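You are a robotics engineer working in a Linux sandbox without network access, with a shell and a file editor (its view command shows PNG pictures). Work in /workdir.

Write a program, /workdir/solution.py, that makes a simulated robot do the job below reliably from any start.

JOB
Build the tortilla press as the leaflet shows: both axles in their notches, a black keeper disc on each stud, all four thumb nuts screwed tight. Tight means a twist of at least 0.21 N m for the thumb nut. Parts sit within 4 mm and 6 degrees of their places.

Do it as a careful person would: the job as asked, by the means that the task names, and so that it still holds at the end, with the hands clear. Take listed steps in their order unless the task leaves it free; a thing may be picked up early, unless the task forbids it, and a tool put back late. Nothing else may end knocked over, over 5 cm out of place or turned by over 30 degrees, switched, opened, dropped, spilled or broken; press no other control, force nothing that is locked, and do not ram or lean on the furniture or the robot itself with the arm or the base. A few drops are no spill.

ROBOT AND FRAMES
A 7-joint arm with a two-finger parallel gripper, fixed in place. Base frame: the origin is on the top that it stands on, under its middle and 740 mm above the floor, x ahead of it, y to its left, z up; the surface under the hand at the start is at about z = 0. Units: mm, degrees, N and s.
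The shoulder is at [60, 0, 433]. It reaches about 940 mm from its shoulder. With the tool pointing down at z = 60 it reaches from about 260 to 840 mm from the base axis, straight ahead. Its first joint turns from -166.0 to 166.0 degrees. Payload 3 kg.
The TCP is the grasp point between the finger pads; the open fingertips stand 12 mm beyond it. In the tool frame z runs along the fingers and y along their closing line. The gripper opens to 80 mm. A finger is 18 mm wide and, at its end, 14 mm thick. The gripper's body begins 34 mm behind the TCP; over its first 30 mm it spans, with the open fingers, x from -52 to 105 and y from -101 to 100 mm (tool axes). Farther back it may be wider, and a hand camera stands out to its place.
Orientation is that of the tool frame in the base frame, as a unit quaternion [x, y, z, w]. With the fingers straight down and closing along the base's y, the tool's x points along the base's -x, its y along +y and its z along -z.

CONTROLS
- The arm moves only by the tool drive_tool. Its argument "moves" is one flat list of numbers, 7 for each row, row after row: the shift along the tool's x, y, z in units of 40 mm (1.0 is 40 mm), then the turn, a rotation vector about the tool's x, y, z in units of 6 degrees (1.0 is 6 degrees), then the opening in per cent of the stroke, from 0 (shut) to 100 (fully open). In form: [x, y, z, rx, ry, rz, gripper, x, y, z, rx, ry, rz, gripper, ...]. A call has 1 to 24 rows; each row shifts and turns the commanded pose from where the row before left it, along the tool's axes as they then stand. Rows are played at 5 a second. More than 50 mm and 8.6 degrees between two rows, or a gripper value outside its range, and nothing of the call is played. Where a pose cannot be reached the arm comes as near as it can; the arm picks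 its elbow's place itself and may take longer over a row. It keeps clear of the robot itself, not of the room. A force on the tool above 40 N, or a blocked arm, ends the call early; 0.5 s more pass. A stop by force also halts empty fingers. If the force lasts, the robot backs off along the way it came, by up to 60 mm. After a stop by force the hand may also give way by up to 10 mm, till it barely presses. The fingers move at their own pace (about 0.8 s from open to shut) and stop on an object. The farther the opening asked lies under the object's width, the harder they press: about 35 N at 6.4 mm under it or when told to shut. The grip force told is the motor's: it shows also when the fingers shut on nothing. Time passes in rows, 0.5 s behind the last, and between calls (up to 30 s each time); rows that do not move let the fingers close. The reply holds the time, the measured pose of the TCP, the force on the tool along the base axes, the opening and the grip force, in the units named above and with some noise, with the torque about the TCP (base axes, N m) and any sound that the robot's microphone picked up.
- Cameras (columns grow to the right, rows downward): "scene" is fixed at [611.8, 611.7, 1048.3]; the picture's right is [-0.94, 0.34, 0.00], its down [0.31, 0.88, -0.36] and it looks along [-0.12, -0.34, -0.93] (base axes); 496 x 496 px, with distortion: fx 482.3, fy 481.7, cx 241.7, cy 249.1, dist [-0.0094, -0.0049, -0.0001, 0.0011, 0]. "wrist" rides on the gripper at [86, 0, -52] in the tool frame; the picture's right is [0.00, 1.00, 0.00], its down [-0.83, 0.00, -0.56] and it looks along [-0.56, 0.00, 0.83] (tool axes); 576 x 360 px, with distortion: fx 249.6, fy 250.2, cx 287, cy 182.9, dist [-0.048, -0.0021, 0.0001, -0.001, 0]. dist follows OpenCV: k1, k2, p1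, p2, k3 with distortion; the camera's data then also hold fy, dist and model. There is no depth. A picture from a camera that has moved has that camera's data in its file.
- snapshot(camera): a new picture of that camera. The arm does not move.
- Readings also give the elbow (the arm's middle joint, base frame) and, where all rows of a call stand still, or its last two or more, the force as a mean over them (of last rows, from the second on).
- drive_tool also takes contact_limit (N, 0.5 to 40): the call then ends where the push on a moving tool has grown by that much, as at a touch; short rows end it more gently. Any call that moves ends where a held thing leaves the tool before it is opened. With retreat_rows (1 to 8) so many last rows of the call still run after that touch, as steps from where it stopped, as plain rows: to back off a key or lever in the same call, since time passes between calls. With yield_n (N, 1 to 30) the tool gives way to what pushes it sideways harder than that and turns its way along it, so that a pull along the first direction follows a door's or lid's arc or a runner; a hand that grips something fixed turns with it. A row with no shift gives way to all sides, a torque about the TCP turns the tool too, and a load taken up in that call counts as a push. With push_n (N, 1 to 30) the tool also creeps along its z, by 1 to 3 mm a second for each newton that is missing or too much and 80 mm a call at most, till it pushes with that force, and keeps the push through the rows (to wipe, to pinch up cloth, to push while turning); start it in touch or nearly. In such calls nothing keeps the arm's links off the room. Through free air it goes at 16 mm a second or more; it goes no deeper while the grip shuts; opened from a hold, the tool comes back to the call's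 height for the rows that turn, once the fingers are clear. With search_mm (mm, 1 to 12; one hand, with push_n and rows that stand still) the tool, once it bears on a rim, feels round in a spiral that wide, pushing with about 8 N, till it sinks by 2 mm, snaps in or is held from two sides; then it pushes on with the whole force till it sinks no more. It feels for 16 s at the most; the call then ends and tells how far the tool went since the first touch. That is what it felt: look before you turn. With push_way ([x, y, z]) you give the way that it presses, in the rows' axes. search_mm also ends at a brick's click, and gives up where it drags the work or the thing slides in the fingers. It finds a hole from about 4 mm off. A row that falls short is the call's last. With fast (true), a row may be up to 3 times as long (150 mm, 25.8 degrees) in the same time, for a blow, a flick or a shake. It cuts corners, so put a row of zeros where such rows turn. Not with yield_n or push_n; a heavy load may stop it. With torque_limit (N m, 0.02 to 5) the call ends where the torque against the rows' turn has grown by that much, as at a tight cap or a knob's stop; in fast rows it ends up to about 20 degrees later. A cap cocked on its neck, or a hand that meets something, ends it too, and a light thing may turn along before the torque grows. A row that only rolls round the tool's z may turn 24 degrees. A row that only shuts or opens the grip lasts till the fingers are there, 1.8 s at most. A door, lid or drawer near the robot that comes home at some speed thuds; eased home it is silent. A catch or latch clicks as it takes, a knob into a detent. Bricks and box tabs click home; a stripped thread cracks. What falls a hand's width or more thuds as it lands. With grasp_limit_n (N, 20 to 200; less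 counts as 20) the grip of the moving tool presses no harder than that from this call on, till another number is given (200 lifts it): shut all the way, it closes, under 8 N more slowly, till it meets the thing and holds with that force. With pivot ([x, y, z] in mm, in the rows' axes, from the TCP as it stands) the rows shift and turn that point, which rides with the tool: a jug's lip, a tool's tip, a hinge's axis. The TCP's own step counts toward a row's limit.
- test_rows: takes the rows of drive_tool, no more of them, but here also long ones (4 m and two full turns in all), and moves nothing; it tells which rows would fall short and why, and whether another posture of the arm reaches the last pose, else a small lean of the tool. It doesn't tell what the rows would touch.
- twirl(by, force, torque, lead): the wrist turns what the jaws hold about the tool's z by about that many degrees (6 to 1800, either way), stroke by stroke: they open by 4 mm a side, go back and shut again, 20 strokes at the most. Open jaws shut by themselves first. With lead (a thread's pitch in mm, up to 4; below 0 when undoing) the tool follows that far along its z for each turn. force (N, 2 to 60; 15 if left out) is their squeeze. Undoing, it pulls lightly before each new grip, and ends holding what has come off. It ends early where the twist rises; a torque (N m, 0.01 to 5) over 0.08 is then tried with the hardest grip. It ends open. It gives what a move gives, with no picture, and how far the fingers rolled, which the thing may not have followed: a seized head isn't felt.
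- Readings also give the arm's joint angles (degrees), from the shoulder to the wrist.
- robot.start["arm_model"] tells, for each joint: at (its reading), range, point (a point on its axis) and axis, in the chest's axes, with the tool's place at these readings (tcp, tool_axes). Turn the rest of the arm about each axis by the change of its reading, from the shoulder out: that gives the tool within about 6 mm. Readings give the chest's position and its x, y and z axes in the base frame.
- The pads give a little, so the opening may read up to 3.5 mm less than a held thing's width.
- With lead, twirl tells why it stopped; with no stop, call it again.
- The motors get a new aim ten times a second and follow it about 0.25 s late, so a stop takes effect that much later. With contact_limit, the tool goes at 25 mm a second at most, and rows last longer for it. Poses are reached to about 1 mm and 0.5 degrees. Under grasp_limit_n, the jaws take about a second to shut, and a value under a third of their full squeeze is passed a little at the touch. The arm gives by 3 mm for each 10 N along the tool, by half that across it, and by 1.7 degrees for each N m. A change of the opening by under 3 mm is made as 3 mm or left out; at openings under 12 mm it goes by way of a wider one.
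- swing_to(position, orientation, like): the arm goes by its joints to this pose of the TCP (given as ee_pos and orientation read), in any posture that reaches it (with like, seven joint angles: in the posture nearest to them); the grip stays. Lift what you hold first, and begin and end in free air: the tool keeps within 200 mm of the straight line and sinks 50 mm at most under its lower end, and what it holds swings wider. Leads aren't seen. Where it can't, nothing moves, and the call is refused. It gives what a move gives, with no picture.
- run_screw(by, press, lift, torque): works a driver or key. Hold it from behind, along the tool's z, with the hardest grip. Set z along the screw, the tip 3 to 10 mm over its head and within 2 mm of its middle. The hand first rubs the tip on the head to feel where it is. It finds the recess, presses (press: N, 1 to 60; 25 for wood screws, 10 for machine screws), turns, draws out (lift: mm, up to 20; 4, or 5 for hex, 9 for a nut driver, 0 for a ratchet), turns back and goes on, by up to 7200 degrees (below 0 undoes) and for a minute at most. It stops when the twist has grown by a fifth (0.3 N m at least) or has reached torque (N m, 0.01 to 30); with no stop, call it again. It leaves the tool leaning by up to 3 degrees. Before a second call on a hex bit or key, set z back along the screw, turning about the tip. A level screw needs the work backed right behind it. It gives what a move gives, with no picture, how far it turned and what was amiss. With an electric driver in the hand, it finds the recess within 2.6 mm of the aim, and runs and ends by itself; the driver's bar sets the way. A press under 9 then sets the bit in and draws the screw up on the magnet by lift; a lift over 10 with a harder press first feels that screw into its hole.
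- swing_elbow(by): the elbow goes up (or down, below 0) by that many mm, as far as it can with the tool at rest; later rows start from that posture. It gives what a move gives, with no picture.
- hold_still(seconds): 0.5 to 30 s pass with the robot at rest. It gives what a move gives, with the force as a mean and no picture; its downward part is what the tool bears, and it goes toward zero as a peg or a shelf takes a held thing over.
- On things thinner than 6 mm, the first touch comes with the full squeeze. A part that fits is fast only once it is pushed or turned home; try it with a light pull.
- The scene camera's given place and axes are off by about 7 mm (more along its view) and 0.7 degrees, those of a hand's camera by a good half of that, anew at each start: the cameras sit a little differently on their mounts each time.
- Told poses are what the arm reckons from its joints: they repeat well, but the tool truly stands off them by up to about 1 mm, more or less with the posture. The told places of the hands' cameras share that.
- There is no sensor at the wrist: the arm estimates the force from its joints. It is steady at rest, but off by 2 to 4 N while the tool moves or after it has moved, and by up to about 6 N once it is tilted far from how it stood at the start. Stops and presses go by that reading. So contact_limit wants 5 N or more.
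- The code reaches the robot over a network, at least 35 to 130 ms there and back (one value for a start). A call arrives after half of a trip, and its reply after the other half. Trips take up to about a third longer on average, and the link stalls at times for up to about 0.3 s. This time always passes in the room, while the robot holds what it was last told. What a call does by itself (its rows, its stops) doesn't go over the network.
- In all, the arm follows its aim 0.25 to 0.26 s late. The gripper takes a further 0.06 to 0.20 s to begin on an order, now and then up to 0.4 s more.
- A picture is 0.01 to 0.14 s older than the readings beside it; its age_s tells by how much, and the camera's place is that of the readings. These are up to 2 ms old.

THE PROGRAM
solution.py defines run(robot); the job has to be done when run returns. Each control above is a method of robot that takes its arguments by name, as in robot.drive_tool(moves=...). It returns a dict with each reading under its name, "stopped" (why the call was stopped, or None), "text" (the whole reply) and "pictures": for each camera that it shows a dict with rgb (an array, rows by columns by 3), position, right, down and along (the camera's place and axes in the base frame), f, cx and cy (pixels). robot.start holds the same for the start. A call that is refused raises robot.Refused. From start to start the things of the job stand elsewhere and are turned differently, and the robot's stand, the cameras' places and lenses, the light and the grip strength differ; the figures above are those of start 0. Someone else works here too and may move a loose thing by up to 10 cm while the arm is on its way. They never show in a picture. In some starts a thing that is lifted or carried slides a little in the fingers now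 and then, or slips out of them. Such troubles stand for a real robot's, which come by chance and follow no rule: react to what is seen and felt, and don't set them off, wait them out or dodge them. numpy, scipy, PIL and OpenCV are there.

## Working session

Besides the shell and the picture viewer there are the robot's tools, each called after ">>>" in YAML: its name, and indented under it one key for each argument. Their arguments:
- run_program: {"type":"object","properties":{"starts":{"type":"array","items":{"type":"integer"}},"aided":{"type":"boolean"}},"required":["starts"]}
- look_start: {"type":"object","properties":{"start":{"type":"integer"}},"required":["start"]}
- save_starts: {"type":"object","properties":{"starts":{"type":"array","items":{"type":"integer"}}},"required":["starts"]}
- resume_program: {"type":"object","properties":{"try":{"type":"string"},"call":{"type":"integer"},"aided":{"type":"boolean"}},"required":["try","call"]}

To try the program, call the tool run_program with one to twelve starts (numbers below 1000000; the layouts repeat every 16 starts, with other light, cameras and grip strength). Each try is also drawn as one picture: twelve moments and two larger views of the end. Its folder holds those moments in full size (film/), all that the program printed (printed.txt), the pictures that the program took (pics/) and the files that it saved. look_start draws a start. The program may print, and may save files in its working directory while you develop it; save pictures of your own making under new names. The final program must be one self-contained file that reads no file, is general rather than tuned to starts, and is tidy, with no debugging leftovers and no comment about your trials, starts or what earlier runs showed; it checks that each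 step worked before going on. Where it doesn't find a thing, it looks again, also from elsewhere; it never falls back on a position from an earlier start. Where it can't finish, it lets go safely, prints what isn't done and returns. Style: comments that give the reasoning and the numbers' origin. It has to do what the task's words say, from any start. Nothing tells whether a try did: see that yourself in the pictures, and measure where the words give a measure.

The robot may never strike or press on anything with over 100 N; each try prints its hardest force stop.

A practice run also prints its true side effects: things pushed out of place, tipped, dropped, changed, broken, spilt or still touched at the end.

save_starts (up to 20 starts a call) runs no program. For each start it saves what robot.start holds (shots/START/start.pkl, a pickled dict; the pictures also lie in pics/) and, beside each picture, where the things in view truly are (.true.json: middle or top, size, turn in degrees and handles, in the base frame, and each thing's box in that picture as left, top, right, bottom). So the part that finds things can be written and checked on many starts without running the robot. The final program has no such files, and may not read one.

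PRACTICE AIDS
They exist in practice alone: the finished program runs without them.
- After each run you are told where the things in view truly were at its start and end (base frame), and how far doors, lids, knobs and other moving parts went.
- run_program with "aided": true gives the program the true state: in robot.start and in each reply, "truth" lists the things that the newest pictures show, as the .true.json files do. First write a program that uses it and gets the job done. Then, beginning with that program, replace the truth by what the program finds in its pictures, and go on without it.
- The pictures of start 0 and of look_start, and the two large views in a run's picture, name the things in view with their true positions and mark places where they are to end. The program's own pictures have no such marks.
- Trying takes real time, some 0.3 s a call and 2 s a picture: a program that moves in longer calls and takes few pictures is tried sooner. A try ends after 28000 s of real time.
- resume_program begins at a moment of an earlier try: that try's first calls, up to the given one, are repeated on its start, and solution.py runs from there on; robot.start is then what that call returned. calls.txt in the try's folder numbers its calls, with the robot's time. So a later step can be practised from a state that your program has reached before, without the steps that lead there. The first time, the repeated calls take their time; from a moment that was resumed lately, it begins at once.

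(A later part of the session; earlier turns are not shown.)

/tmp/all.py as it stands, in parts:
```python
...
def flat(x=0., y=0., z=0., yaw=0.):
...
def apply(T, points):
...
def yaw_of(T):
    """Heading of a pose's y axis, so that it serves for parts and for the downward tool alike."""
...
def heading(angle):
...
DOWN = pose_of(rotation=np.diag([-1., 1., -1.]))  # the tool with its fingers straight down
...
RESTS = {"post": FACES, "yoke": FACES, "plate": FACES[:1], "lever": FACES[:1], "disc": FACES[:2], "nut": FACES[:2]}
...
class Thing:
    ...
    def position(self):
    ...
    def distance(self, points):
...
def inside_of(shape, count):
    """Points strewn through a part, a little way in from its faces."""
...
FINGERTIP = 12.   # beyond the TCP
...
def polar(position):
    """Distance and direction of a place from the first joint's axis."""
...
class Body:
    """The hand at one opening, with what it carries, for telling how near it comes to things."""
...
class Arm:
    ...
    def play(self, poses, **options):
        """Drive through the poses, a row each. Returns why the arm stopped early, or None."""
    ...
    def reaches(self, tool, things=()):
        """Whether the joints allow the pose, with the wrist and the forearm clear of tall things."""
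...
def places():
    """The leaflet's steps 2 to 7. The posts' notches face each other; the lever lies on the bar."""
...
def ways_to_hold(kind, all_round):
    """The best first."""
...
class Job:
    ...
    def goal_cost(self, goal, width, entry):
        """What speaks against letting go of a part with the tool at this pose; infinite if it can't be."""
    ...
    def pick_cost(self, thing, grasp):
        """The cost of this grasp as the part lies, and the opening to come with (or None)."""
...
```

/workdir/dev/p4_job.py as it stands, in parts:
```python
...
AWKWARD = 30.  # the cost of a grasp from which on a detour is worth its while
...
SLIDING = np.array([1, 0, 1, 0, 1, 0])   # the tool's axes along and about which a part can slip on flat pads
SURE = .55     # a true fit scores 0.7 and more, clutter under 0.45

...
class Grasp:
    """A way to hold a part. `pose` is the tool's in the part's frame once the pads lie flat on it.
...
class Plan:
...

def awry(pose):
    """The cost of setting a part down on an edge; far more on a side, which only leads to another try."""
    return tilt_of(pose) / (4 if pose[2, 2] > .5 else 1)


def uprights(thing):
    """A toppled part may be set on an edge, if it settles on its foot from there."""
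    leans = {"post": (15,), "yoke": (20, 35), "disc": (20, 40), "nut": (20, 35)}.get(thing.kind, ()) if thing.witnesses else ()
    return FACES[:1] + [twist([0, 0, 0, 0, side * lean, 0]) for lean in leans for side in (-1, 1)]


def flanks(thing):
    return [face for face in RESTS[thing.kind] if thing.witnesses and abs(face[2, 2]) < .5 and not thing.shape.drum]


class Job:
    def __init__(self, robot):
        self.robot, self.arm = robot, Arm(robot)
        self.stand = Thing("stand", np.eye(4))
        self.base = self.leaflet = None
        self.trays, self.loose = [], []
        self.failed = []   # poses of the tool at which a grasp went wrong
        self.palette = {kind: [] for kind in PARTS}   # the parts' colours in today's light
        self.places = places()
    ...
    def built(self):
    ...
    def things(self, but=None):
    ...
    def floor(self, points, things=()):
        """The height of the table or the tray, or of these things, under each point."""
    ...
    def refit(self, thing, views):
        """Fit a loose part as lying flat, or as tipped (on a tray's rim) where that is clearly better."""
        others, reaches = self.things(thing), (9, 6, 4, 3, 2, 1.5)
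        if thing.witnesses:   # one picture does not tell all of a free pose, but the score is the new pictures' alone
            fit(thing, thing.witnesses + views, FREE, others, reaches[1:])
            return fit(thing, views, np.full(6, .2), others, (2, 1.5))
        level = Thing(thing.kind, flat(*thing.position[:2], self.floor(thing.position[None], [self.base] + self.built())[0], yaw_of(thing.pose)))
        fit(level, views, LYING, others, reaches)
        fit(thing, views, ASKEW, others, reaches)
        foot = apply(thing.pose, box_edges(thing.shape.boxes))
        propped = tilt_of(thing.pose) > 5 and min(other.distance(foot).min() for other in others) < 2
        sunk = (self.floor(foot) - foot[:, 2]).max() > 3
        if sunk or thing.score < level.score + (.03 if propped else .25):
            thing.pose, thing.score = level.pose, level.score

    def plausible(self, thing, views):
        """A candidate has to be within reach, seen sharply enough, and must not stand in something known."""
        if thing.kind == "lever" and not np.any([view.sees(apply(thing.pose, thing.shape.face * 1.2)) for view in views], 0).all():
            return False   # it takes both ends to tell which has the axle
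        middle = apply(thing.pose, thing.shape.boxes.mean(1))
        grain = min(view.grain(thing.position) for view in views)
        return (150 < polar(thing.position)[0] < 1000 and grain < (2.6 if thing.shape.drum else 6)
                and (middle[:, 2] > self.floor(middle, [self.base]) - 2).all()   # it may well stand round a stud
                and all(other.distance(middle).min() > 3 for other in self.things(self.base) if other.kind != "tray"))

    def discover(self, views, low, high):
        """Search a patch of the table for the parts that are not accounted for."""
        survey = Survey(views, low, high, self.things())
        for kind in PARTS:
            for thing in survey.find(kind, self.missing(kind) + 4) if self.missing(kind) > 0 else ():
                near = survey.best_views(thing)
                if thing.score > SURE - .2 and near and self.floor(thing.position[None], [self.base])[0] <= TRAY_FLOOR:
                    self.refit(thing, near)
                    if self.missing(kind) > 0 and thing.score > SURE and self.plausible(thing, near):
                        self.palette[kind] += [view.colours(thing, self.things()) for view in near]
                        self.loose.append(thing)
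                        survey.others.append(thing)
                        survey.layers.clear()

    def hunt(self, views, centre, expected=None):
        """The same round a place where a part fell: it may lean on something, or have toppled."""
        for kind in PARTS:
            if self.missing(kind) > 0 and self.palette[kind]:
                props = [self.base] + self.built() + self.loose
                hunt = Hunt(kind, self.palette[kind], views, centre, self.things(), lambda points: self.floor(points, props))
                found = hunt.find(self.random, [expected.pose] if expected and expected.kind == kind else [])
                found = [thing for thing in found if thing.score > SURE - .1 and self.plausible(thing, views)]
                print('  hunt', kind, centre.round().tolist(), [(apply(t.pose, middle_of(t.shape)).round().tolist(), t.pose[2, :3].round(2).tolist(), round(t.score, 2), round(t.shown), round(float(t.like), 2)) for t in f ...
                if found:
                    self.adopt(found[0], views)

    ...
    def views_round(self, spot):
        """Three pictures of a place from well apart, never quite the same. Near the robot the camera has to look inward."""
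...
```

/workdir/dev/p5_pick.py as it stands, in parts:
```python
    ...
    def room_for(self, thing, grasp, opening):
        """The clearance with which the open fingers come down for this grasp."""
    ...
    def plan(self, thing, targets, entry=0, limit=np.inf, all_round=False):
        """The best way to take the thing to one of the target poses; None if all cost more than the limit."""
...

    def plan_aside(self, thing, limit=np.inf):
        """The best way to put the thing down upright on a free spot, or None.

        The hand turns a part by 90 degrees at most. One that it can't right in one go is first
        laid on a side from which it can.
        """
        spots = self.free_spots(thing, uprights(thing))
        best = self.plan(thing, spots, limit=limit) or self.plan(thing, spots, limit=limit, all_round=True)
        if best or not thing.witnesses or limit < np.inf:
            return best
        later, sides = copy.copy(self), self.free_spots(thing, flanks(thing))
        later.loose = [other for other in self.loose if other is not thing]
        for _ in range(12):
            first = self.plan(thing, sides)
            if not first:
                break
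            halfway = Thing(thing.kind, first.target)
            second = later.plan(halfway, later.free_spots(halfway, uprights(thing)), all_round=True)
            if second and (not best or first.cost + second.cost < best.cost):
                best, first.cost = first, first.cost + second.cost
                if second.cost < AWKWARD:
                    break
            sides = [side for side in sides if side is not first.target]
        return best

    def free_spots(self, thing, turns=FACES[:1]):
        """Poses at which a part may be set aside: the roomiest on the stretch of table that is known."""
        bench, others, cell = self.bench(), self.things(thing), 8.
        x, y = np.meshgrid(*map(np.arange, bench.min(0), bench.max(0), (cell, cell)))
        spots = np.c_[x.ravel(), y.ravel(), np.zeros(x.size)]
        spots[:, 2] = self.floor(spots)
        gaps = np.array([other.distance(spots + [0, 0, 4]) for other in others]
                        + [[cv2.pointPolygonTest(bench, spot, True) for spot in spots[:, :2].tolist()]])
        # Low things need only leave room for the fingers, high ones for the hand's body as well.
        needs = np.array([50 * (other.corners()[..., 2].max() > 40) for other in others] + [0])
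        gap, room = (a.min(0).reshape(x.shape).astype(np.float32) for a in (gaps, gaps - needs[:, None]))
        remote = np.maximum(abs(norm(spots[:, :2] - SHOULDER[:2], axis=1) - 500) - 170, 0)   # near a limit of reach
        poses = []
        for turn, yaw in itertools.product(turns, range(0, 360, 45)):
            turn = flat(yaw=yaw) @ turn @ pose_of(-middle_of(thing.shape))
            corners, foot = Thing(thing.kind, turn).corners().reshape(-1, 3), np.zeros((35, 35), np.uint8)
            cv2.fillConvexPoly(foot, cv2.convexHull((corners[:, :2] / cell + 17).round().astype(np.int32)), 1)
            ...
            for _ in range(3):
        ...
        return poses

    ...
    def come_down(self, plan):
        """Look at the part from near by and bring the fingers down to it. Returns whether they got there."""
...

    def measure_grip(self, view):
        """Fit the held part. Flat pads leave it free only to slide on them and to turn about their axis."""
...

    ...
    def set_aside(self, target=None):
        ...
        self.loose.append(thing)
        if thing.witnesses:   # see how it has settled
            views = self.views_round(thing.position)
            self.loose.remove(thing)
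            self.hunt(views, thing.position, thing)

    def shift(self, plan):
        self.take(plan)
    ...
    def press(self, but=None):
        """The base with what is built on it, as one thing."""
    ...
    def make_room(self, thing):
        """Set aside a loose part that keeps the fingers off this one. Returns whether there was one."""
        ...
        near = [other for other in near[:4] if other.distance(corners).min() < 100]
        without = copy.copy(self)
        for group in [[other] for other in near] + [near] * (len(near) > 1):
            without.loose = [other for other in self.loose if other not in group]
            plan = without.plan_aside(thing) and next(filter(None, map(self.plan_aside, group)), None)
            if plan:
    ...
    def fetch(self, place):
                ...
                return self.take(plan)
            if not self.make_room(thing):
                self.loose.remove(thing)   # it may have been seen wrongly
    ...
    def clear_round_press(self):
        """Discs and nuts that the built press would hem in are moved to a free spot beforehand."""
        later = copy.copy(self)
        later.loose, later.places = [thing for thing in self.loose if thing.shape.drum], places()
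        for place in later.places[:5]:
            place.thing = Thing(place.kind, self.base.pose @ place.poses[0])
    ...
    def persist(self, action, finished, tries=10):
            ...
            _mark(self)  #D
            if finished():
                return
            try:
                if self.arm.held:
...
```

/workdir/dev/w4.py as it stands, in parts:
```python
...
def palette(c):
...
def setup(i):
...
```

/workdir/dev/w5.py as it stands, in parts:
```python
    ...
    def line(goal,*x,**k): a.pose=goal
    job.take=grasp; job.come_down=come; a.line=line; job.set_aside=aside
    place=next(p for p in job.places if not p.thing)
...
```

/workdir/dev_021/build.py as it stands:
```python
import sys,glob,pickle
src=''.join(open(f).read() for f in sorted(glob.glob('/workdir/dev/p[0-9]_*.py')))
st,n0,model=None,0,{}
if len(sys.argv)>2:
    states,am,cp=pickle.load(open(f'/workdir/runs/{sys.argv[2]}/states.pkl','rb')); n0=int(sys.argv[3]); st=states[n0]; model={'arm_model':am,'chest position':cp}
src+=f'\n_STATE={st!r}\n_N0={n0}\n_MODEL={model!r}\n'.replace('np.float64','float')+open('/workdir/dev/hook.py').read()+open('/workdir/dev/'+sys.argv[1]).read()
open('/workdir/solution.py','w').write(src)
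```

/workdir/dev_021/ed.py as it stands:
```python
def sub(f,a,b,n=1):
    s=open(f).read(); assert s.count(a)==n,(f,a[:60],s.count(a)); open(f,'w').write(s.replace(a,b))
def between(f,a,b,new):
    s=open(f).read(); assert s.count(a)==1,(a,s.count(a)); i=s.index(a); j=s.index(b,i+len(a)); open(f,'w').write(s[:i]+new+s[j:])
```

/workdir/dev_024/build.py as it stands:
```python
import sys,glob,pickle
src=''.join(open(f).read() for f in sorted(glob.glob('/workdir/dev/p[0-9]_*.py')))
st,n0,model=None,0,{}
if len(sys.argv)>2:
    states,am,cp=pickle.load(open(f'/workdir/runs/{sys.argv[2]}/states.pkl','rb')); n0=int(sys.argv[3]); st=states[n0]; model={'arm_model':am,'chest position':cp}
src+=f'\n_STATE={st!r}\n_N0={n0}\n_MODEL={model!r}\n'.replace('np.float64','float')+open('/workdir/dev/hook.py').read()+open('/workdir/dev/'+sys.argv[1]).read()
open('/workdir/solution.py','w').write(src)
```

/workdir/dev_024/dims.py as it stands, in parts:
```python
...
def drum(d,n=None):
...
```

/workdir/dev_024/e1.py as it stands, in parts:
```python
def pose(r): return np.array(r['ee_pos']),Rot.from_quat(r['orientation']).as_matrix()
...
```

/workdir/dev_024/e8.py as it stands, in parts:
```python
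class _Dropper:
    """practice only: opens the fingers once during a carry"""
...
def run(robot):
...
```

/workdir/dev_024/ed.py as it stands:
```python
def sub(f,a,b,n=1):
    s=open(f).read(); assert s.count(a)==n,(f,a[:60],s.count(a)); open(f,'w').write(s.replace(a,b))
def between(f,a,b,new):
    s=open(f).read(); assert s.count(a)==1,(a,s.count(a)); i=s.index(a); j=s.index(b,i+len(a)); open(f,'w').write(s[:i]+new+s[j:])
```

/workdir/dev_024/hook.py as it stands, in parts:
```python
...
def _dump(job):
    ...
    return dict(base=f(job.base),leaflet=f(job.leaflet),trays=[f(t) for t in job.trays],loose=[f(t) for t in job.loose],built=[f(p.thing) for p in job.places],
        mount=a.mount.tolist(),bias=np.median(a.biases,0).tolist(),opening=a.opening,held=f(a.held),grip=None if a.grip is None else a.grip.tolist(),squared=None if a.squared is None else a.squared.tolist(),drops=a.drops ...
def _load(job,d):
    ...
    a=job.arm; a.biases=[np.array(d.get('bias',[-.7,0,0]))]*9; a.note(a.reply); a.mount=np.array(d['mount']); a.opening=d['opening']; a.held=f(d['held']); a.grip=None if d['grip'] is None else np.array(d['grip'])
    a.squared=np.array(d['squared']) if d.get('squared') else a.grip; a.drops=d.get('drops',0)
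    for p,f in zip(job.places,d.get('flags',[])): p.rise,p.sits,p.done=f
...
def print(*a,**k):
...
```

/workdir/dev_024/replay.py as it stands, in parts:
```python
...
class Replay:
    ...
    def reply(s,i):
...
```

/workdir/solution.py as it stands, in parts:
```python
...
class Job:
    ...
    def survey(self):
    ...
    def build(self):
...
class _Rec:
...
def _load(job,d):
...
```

```bash
cd /workdir/dev; python - <<'E'
from ed import *
f='p4_job.py'
between(f,'        middle = apply(thing.pose, thing.shape.boxes.mean(1))','    def discover','''        inside = apply(thing.pose, inside_of(thing.shape, 200))
        grain = min(view.grain(thing.position) for view in views)
        return (150 < polar(thing.position)[0] < 1000 and grain < (2.6 if thing.shape.drum else 6)
                and (inside[:, 2] > self.floor(inside, [self.base]) - 5).all()   # it may well stand round a stud
                and all(other.distance(inside).min() > -1 - Body.MARGIN.get(other.kind, 0)
                        for other in self.things(self.base) if other.kind != "tray"))

''')
sub(f,'if thing.score > SURE - .1 and self.plausible(thing, views)]','if thing.score > SURE and self.plausible(thing, views)]')
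between(f,'def awry(pose):','def uprights','''def awry(pose):
    """The cost of setting a part down on an edge; far more on another face, which only leads to another try."""
    angle = np.degrees(np.arccos(np.clip(pose[2, 2], -1, 1)))
    return angle / 4 if angle < 60 else angle


''')
between(f,'def flanks(thing):','class Job','''def flanks(thing):
    """Its other faces."""
    return RESTS[thing.kind][1:] if thing.witnesses and not thing.shape.drum else []


''')
sub(f,'SURE = .55 ','PATIENCE = 4000   # s: the job takes about 1500, and a part that fell some 300 more\nSURE = .55 ')
f='p5_pick.py'
between(f,'        The hand turns a part by 90 degrees at most.','    def free_spots','''        The hand turns a part by 90 degrees at most. One that it can't right in one go is first
        laid on a side from which it can, or at least brought out into the open.
        """
        spots = self.free_spots(thing, uprights(thing))
        best = self.plan(thing, spots, limit=limit) or self.plan(thing, spots, limit=limit, all_round=True)
        if best or not thing.witnesses or limit < np.inf:
            return best
        later, sides, least = copy.copy(self), self.free_spots(thing, flanks(thing)), np.inf
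        later.loose = [other for other in self.loose if other is not thing]
        for _ in range(12):
            first = self.plan(thing, sides)
            if not first:
                break
            halfway = Thing(thing.kind, first.target)
            second = later.plan(halfway, later.free_spots(halfway, uprights(thing)), all_round=True)
            cost = first.cost + (second.cost if second else 1000)
            if cost < least:
                best, least = first, cost
            if second and second.cost < AWKWARD:
                break
            sides = [side for side in sides if side is not first.target]
        return best

''')
sub(f,'''    def measure_grip(self, view):''','''    def slide_out(self, thing):
        """Press the shut fingers on a disc or nut that is hemmed in, and draw it to where they get round it."""
        arm, others, later = self.arm, self.things(thing), copy.copy(self)
        later.loose = [other for other in self.loose if other is not thing]
        spots, props = self.free_spots(thing), [self.base] + self.built()
        points = apply(thing.pose, inside_of(thing.shape, 200))
        top = flat(z=thing.shape.drum[1] + FINGERTIP)
        presses = [Grasp(top @ flat(yaw=yaw) @ DOWN, 0, 0) for yaw in range(0, 360, 15)]
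        for length, angle in itertools.product(range(10, 80, 10), range(0, 360, 15)):
            way = [flat(*d * heading(angle)) for d in np.linspace(0, length, length // 5 + 1)]
            moved = Thing(thing.kind, way[-1] @ thing.pose)
            foot = moved.position + [8 * heading(a) for a in range(0, 360, 90)]
            if ((abs(self.floor(foot, props) - moved.position[2]) > 2.5).any()
                    or any(other.distance(apply(step, points)).min() < 0 for step in way[1:] for other in others)
                    or not later.plan(moved, spots, limit=AWKWARD)):
                continue
            rooms = [min(later.room_for(Thing(thing.kind, step @ thing.pose), press, 0) for step in way)
                     if arm.reaches(thing.pose @ press.pose, others) else -1 for press in presses]
            if max(rooms) > 1:
                print('  slide', thing.kind, length, angle, '%.1f' % max(rooms))  #D
                if self.come_down(Plan(0, thing, presses[np.argmax(rooms)], 0)):
                    arm.play([arm.pose] * 3, push_n=10)
                    arm.line(way[-1] @ arm.pose, 2, push_n=10)
                arm.line(arm.pose @ flat(z=-30), 8)
                self.look_over(thing, Thing(thing.kind, way[-1] @ thing.pose))
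                return True
        return False

    def measure_grip(self, view):''')
sub(f,'''        if thing.witnesses:   # see how it has settled
            views = self.views_round(thing.position)
            self.loose.remove(thing)
            self.hunt(views, thing.position, thing)
''','''        if thing.witnesses:
            self.look_over(thing, thing)
''')
sub(f,'''    def shift(self, plan):''','''    def look_over(self, thing, expected):
        """See how a loose part has settled."""
        self.arm.opening = 60   # the fingers hide less when they are apart
        views = self.views_round(expected.position)
        self.loose.remove(thing)
        self.hunt(views, expected.position, expected)

    def shift(self, plan):''')
sub(f,"            if not self.make_room(thing):","            if not (self.make_room(thing) or thing.shape.drum and not thing.witnesses and self.slide_out(thing)):")
sub(f,'''            if finished():
                return
''','''            if finished() or self.arm.reply["t"] > PATIENCE and not self.arm.held:
                return
''')
f='hook.py'
sub(f,"drops=a.drops,","drops=a.drops,palette={k:np.vstack(v)[::max(1,len(np.vstack(v))//150)].round().astype(int).tolist() for k,v in job.palette.items() if v},")
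sub(f,"a.drops=d.get('drops',0)","a.drops=d.get('drops',0); job.palette.update({k:[np.float32(v)] for k,v in d.get('palette',{}).items()})")
E
sed -i 's/        job.slide_out=.*//' w5.py; python - <<'E'
from ed import *
sub('/workdir/dev/w5.py',"    job.take=grasp;","    def look_over(th,ex): th.pose=ex.pose; out.append('slid to %s'%ex.position.round())\n    job.look_over=look_over; a.play=lambda *x,**k:0; job.take=grasp;")
E
export OMP_NUM_THREADS=1 OPENBLAS_NUM_THREADS=1
(timeout 560 python w5.py 0 1 12 33 9 5 > /tmp/f1a.txt 2>&1 & timeout 560 python w5.py 3 4 19 30 20 31 13 10 > /tmp/f1b.txt 2>&1; wait); cat /tmp/f1a.txt /tmp/f1b.txt | sort -n
```

```text
0 yoke [703 253  16] [ 0.  0. -1.] s0.81 w3 yoke212(t5 c3) ->[879, 184] up[-0.  0. -1.] t5 yoke199(t25 c18) ->[879, 184] up[-0.  0. -1.] t25 yoke199(t25 c18) ->[879, 184] up[-0.  0. -1.] t25 yoke199(t25 c18) ->[879, 184] up[-0.  0. -1.] t25 yoke199(t25 c18) ->[879, 184] up[-0.  0. -1.] t25 yoke199(t25 c18) ->[879, 184] up[-0.  0. -1.] t25 **the yoke could not be brought within good reach** 6+13s
1 yoke [674 383  17] [ 0.3 -0.  -0.9] s0.89 w3 **there is no room for the fingers at the yoke** 7+5s
3 post [303 308  24] [ 1.  -0.2  0. ] s0.63 w3 post105(t19 c14) ->[213, 342] up[1. 0. 0.] t15 post20(t45 c10) ->[310, 213] up[0.3 0.  1. ] t30 post3(t0 c30) 6+8s
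4 yoke [718 317  17] [ 0.  0. -1.] s0.84 w3 yoke217(t15 c1) ->[900, 249] up[-0.  0. -1.] t15 yoke200(t25 c10) ->[900, 249] up[-0.  0. -1.] t25 yoke200(t25 c10) ->[900, 249] up[-0.  0. -1.] t25 yoke200(t25 c10) ->[900, 249] up[-0.  0. -1.] t25 yoke200(t25 c10) ->[900, 249] up[-0.  0. -1.] t25 yoke200(t25 c10) ->[900, 249] up[-0.  0. -1.] t25 **the yoke could not be brought within good reach** 6+20s
5 plate [554 336  66] [-0.1 -0.   1. ] s0.80 w3 plate9(t20 c14) ->[788, 369] up[0. 0. 1.] t20 plate9(t20 c9) 14+2s
9 post [ 303 -216   27] [ 0.  1. -0.] s0.76 w3 post12(t47 c11) ->[459, -90] up[0. 0. 1.] t45 post3(t0 c30) 6+2s
10 lever [ 519 -254   19] [-0.  0.  1.] s0.75 w3 lever19(t3 c6) ->[387, -682] up[0. 0. 1.] t5 lever10(t0 c30) 6+1s
12 disc [ 421 -405   60] [-0. -0.  1.] s0.83 w0 hook0 slid to [ 441. -405.   56.] disc19(t0 c1) 5+20s
13 lever [123 382  14] [0. 0. 1.] s0.79 w3 lever13(t5 c14) ->[741, 311] up[0. 0. 1.] t5 lever9(t0 c30) 6+0s
19 yoke [743 222  18] [-0.1 -0.  -1. ] s0.86 w3 yoke124(t33 c3) ->[189, 464] up[ 0. -1.  0.] t55 yoke26(t60 c7) ->[227, 313] up[0. 0. 1.] t30 yoke6(t0 c24) 6+12s
20 plate [736 383  57] [0.3 0.2 0.9] s0.83 w3 plate43(t50 c30) ->[867, 337] up[0. 0. 1.] t40 plate23(t31 c27) 7+11s
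30 post [501 126  15] [ 1.  0. -0.] s0.74 w3 post102(t4 c14) ->[352, 324] up[1. 0. 0.] t5 post16(t35 c12) ->[309, 190] up[0.3 0.  1. ] t40 post3(t0 c30) 5+9s
31 lever [589 322  72] [ 0.  -0.4  0.9] s0.85 w3 lever18(t26 c12) ->[128, 316] up[0. 0. 1.] t5 lever10(t0 c17) 7+2s
33 nut [308 365  13] [-0.4 -0.1  0.9] s0.80 w3 nut14(t33 c7) ->[92, 365] up[0. 0. 1.] t10 nut6(t0 c30) 6+3s
```

```bash
cd /workdir/dev; python - <<'E'
from ed import *
f='p5_pick.py'
between(f,'    def plan_aside(self, thing, limit=np.inf):','    def free_spots','''    def without(self, *things):
        """A copy for planning ahead, from which these loose parts are gone."""
        later = copy.copy(self)
        later.loose = [other for other in self.loose if other not in things]
        return later

    def plan_aside(self, thing, limit=np.inf, moves=3):
        """The best way to put the thing down upright on a free spot, or None.

        The hand turns a part by 90 degrees at most. One that it can't right in one move is first
        laid on a side from which it can, and before that, if need be, brought out into the open.
        """
        spots = self.free_spots(thing, uprights(thing))
        best = self.plan(thing, spots, limit=limit) or self.plan(thing, spots, limit=limit, all_round=True)
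        for left in range(1, moves) if limit == np.inf else ():
            sides = [] if best else self.free_spots(thing, flanks(thing))
            for group in np.array_split(self.random.permutation(sides), 12) if sides else ():
                first = self.plan(thing, group)
                if first:
                    halfway = Thing(thing.kind, first.target)
                    halfway.witnesses = thing.witnesses
                    rest = self.without(thing).plan_aside(halfway, moves=left)
                    if rest and (not best or first.cost + rest.cost < best.cost):
                        best, first.cost = first, first.cost + rest.cost
                    if rest and left > 1:   # to compare such long plans would take too long
                        break
        return best

''')
sub(f,'''        arm, others, later = self.arm, self.things(thing), copy.copy(self)
        later.loose = [other for other in self.loose if other is not thing]
''','''        arm, others, later = self.arm, self.things(thing), self.without(thing)
''')
sub(f,'for length, angle in itertools.product(range(10, 80, 10), range(0, 360, 15)):','for limit, length, angle in itertools.product((12, AWKWARD), range(10, 80, 10), range(0, 360, 15)):')
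sub(f,'later.plan(moved, spots, limit=AWKWARD)','later.plan(moved, spots, limit=limit)')
sub(f,'''        without = copy.copy(self)
''','')
sub(f,'''            without.loose = [other for other in self.loose if other not in group]
            plan = without.plan_aside(thing) and''','''            plan = self.without(*group).plan_aside(thing) and''')
sub(f,'''        later = copy.copy(self)
        later.loose, later.places = [thing for thing in self.loose if thing.shape.drum], places()
''','''        later = self.without(*(thing for thing in self.loose if not thing.shape.drum))
        later.places = places()
''')
E
export OMP_NUM_THREADS=1 OPENBLAS_NUM_THREADS=1
(timeout 560 python w5.py 0 1 12  > /tmp/f1a.txt 2>&1 & timeout 560 python w5.py 3 4 19 30  > /tmp/f1b.txt 2>&1; wait); cat /tmp/f1a.txt /tmp/f1b.txt | sort -n
```

```text
0 yoke [703 253  16] [ 0.  0. -1.] s0.81 w3 plate14(t22 c23) ->[847, 240] up[0. 0. 1.] t20 yoke365(t5 c3) ->[711, 200] up[-0.  0. -1.] t5 yoke152(t35 c1) ->[223, 379] up[ 0. -1.  0.] t55 yoke28(t55 c30) ->[711, 280] up[0. 0. 1.] t35 yoke8(t0 c24) 6+144s
1 yoke [674 383  17] [ 0.3 -0.  -0.9] s0.89 w3 **there is no room for the fingers at the yoke** 7+22s
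3 post [303 308  24] [ 1.  -0.2  0. ] s0.63 w3 post120(t13 c13) ->[176, 342] up[1. 0. 0.] t5 post15(t45 c14) ->[310, 213] up[0. 0. 1.] t45 post3(t0 c30) 6+40s
4 yoke [718 317  17] [ 0.  0. -1.] s0.84 w3 **there is no room for the fingers at the yoke** 6+81s
12 disc [ 421 -405   60] [-0. -0.  1.] s0.83 w0 hook0 slid to [ 441. -405.   56.] disc19(t0 c1) 6+36s
19 yoke [743 222  18] [-0.1 -0.  -1. ] s0.86 w3 yoke141(t33 c3) ->[171, 460] up[ 0. -1.  0.] t55 yoke19(t45 c30) ->[251, 273] up[0. 0. 1.] t45 yoke6(t0 c14) 6+60s
30 post [501 126  15] [ 1.  0. -0.] s0.74 w3 post116(t4 c14) ->[152, 356] up[1. 0. 0.] t5 post14(t45 c8) ->[312, 284] up[0. 0. 1.] t45 post3(t0 c15) 6+38s
```

```bash
cd /workdir/dev; cat > w12.py <<'E'
from w4 import *
import collections
c,job,views=setup(4); job.arm.held=None
print([(t.kind,t.position.round().astype(int).tolist()) for t in job.things()])
k,pose,w=pickle.load(open(f'/tmp/found_4.pkl','rb')); t=Thing(k,pose); t.witnesses=views
sides=job.free_spots(t,flanks(t))
for s in sides:
    if s[2,2]<-.9:
        h=Thing(k,s); h.witnesses=views; ok=collections.Counter()
        for g in ways_to_hold(k,True):
            if abs(g.pose[1,2])>.45 and g.width<40 and job.pick_cost(h,g)[0]<np.inf: ok[round(float(np.degrees(np.arcsin(g.pose[1,2]))))]+=1
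        print(s[:2,3].round(),round(yaw_of(s)),dict(ok))
ends=[s for s in sides if abs(s[2,1])>.9]; print(len(ends),sorted({tuple(s[:2,3].round().astype(int).tolist()) for s in ends}))
for g in ways_to_hold(k,True):
    if abs(g.pose[1,2])>.45 and g.width<40 and g.slant==0 and abs(g.pose[1,3]-76)<1 and g.pose[2,3]<6 and g.pose[2,2]>0: print(g.pose[:3,2].round(2),g.pose[:3,0].round(2),sum(job.goal_cost(s@g.pose,36,0)<np.inf for s in ends))
E
python w12.py
```

```text
[('stand', [0, 0, 0]), ('base', [536, 328, 0]), ('leaflet', [472, 22, 4]), ('tray', [835, 323, 0]), ('tray', [219, 323, 1]), ('plate', [834, 370, 4]), ('lever', [116, 329, 4]), ('post', [236, 241, 4]), ('post', [579, 192, 0]), ('disc', [295, 506, 0]), ('disc', [248, 366, 4]), ('disc', [341, 439, 4]), ('disc', [248, 294, 4]), ('nut', [499, 486, 0]), ('nut', [151, 491, 1]), ('nut', [178, 329, 4]), ('nut', [405, 485, 0])]
[332. 321.] 0 {-45: 1}
[812. 201.] 90 {}
[268. 193.] 90 {}
[188. 193.] 90 {}
[900. 249.] 135 {}
[332. 321.] 180 {45: 1}
[812. 201.] -90 {}
[268. 193.] -90 {}
[188. 193.] -90 {}
[900. 249.] -45 {}
48 [(175, 417), (186, 408), (186, 426), (188, 404), (188, 430), (201, 417), (205, 408), (205, 426), (263, 433), (266, 416), (266, 434), (276, 420), (276, 446), (285, 416), (285, 434), (289, 433), (298, 328), (298, 346), (303, 361), (316, 348), (316, 374), (317, 328), (317, 346), (329, 361)]
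[0.  0.7 0.7] [ 0.   0.7 -0.7] 0
[-0.  -1.   0.1] [0.  0.1 1. ] 19
[-0.  -1.   0.3] [0.  0.3 1. ] 19
[-0.  -0.9  0.4] [0.  0.4 0.9] 18
[-0.  -0.8  0.6] [0.  0.6 0.8] 18
[-0.  -0.7  0.7] [0.  0.7 0.7] 18
[-0.  -0.6  0.8] [0.  0.8 0.6] 18
[-0.  -0.6  0.8] [-0.  -0.8 -0.6] 11
[-0.  -0.7  0.7] [-0.  -0.7 -0.7] 12
[-0.  -0.8  0.6] [-0.  -0.6 -0.8] 12
[-0.  -0.9  0.4] [-0.  -0.4 -0.9] 12
[-0.  -1.   0.3] [-0.  -0.3 -1. ] 17
[-0.  -1.   0.1] [-0.  -0.1 -1. ] 18
```

```bash
cd /workdir/dev; python - <<'E'
from ed import *
f='e8.py'
between(f,'def run(robot):','    finally','''def run(robot):
    global PATIENCE
    PATIENCE=1350
    rec=_Rec(robot); rec.quiet=True
    try:
        seed=int(robot.start['pictures']['wrist']['rgb'].sum())
        d=_Dropper(rec,seed,{'yoke':(.15,1),'plate':(.6,1),'post':(.5,2),'lever':(.5,1),'disc':(.35,2),'nut':(.8,1)})
        job=d.job=Job(d)
        job.run_down=lambda place,rise: 1/0
        def work():
            if _STATE: _load(job,_STATE)
            else: job.survey()
            if seed%4==0 and not _STATE:
                t=[t for t in job.loose if t.kind==('disc','nut')[seed//4%2]][0]; print('  SLIDE',t.kind,t.position); job.slide_out(t)
            job.build()
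        for step in (work,job.withdraw):
            try: step()
            except ZeroDivisionError: _bi.print('reached the end')
            except (Trouble,robot.Refused) as e: print('GAVE UP',e)
        _bi.print('drops',d.count)
''')
E
python build.py e8.py; python -m pyflakes ../solution.py 2>&1 | head
```

```text
python3.13: No module named pyflakes
```

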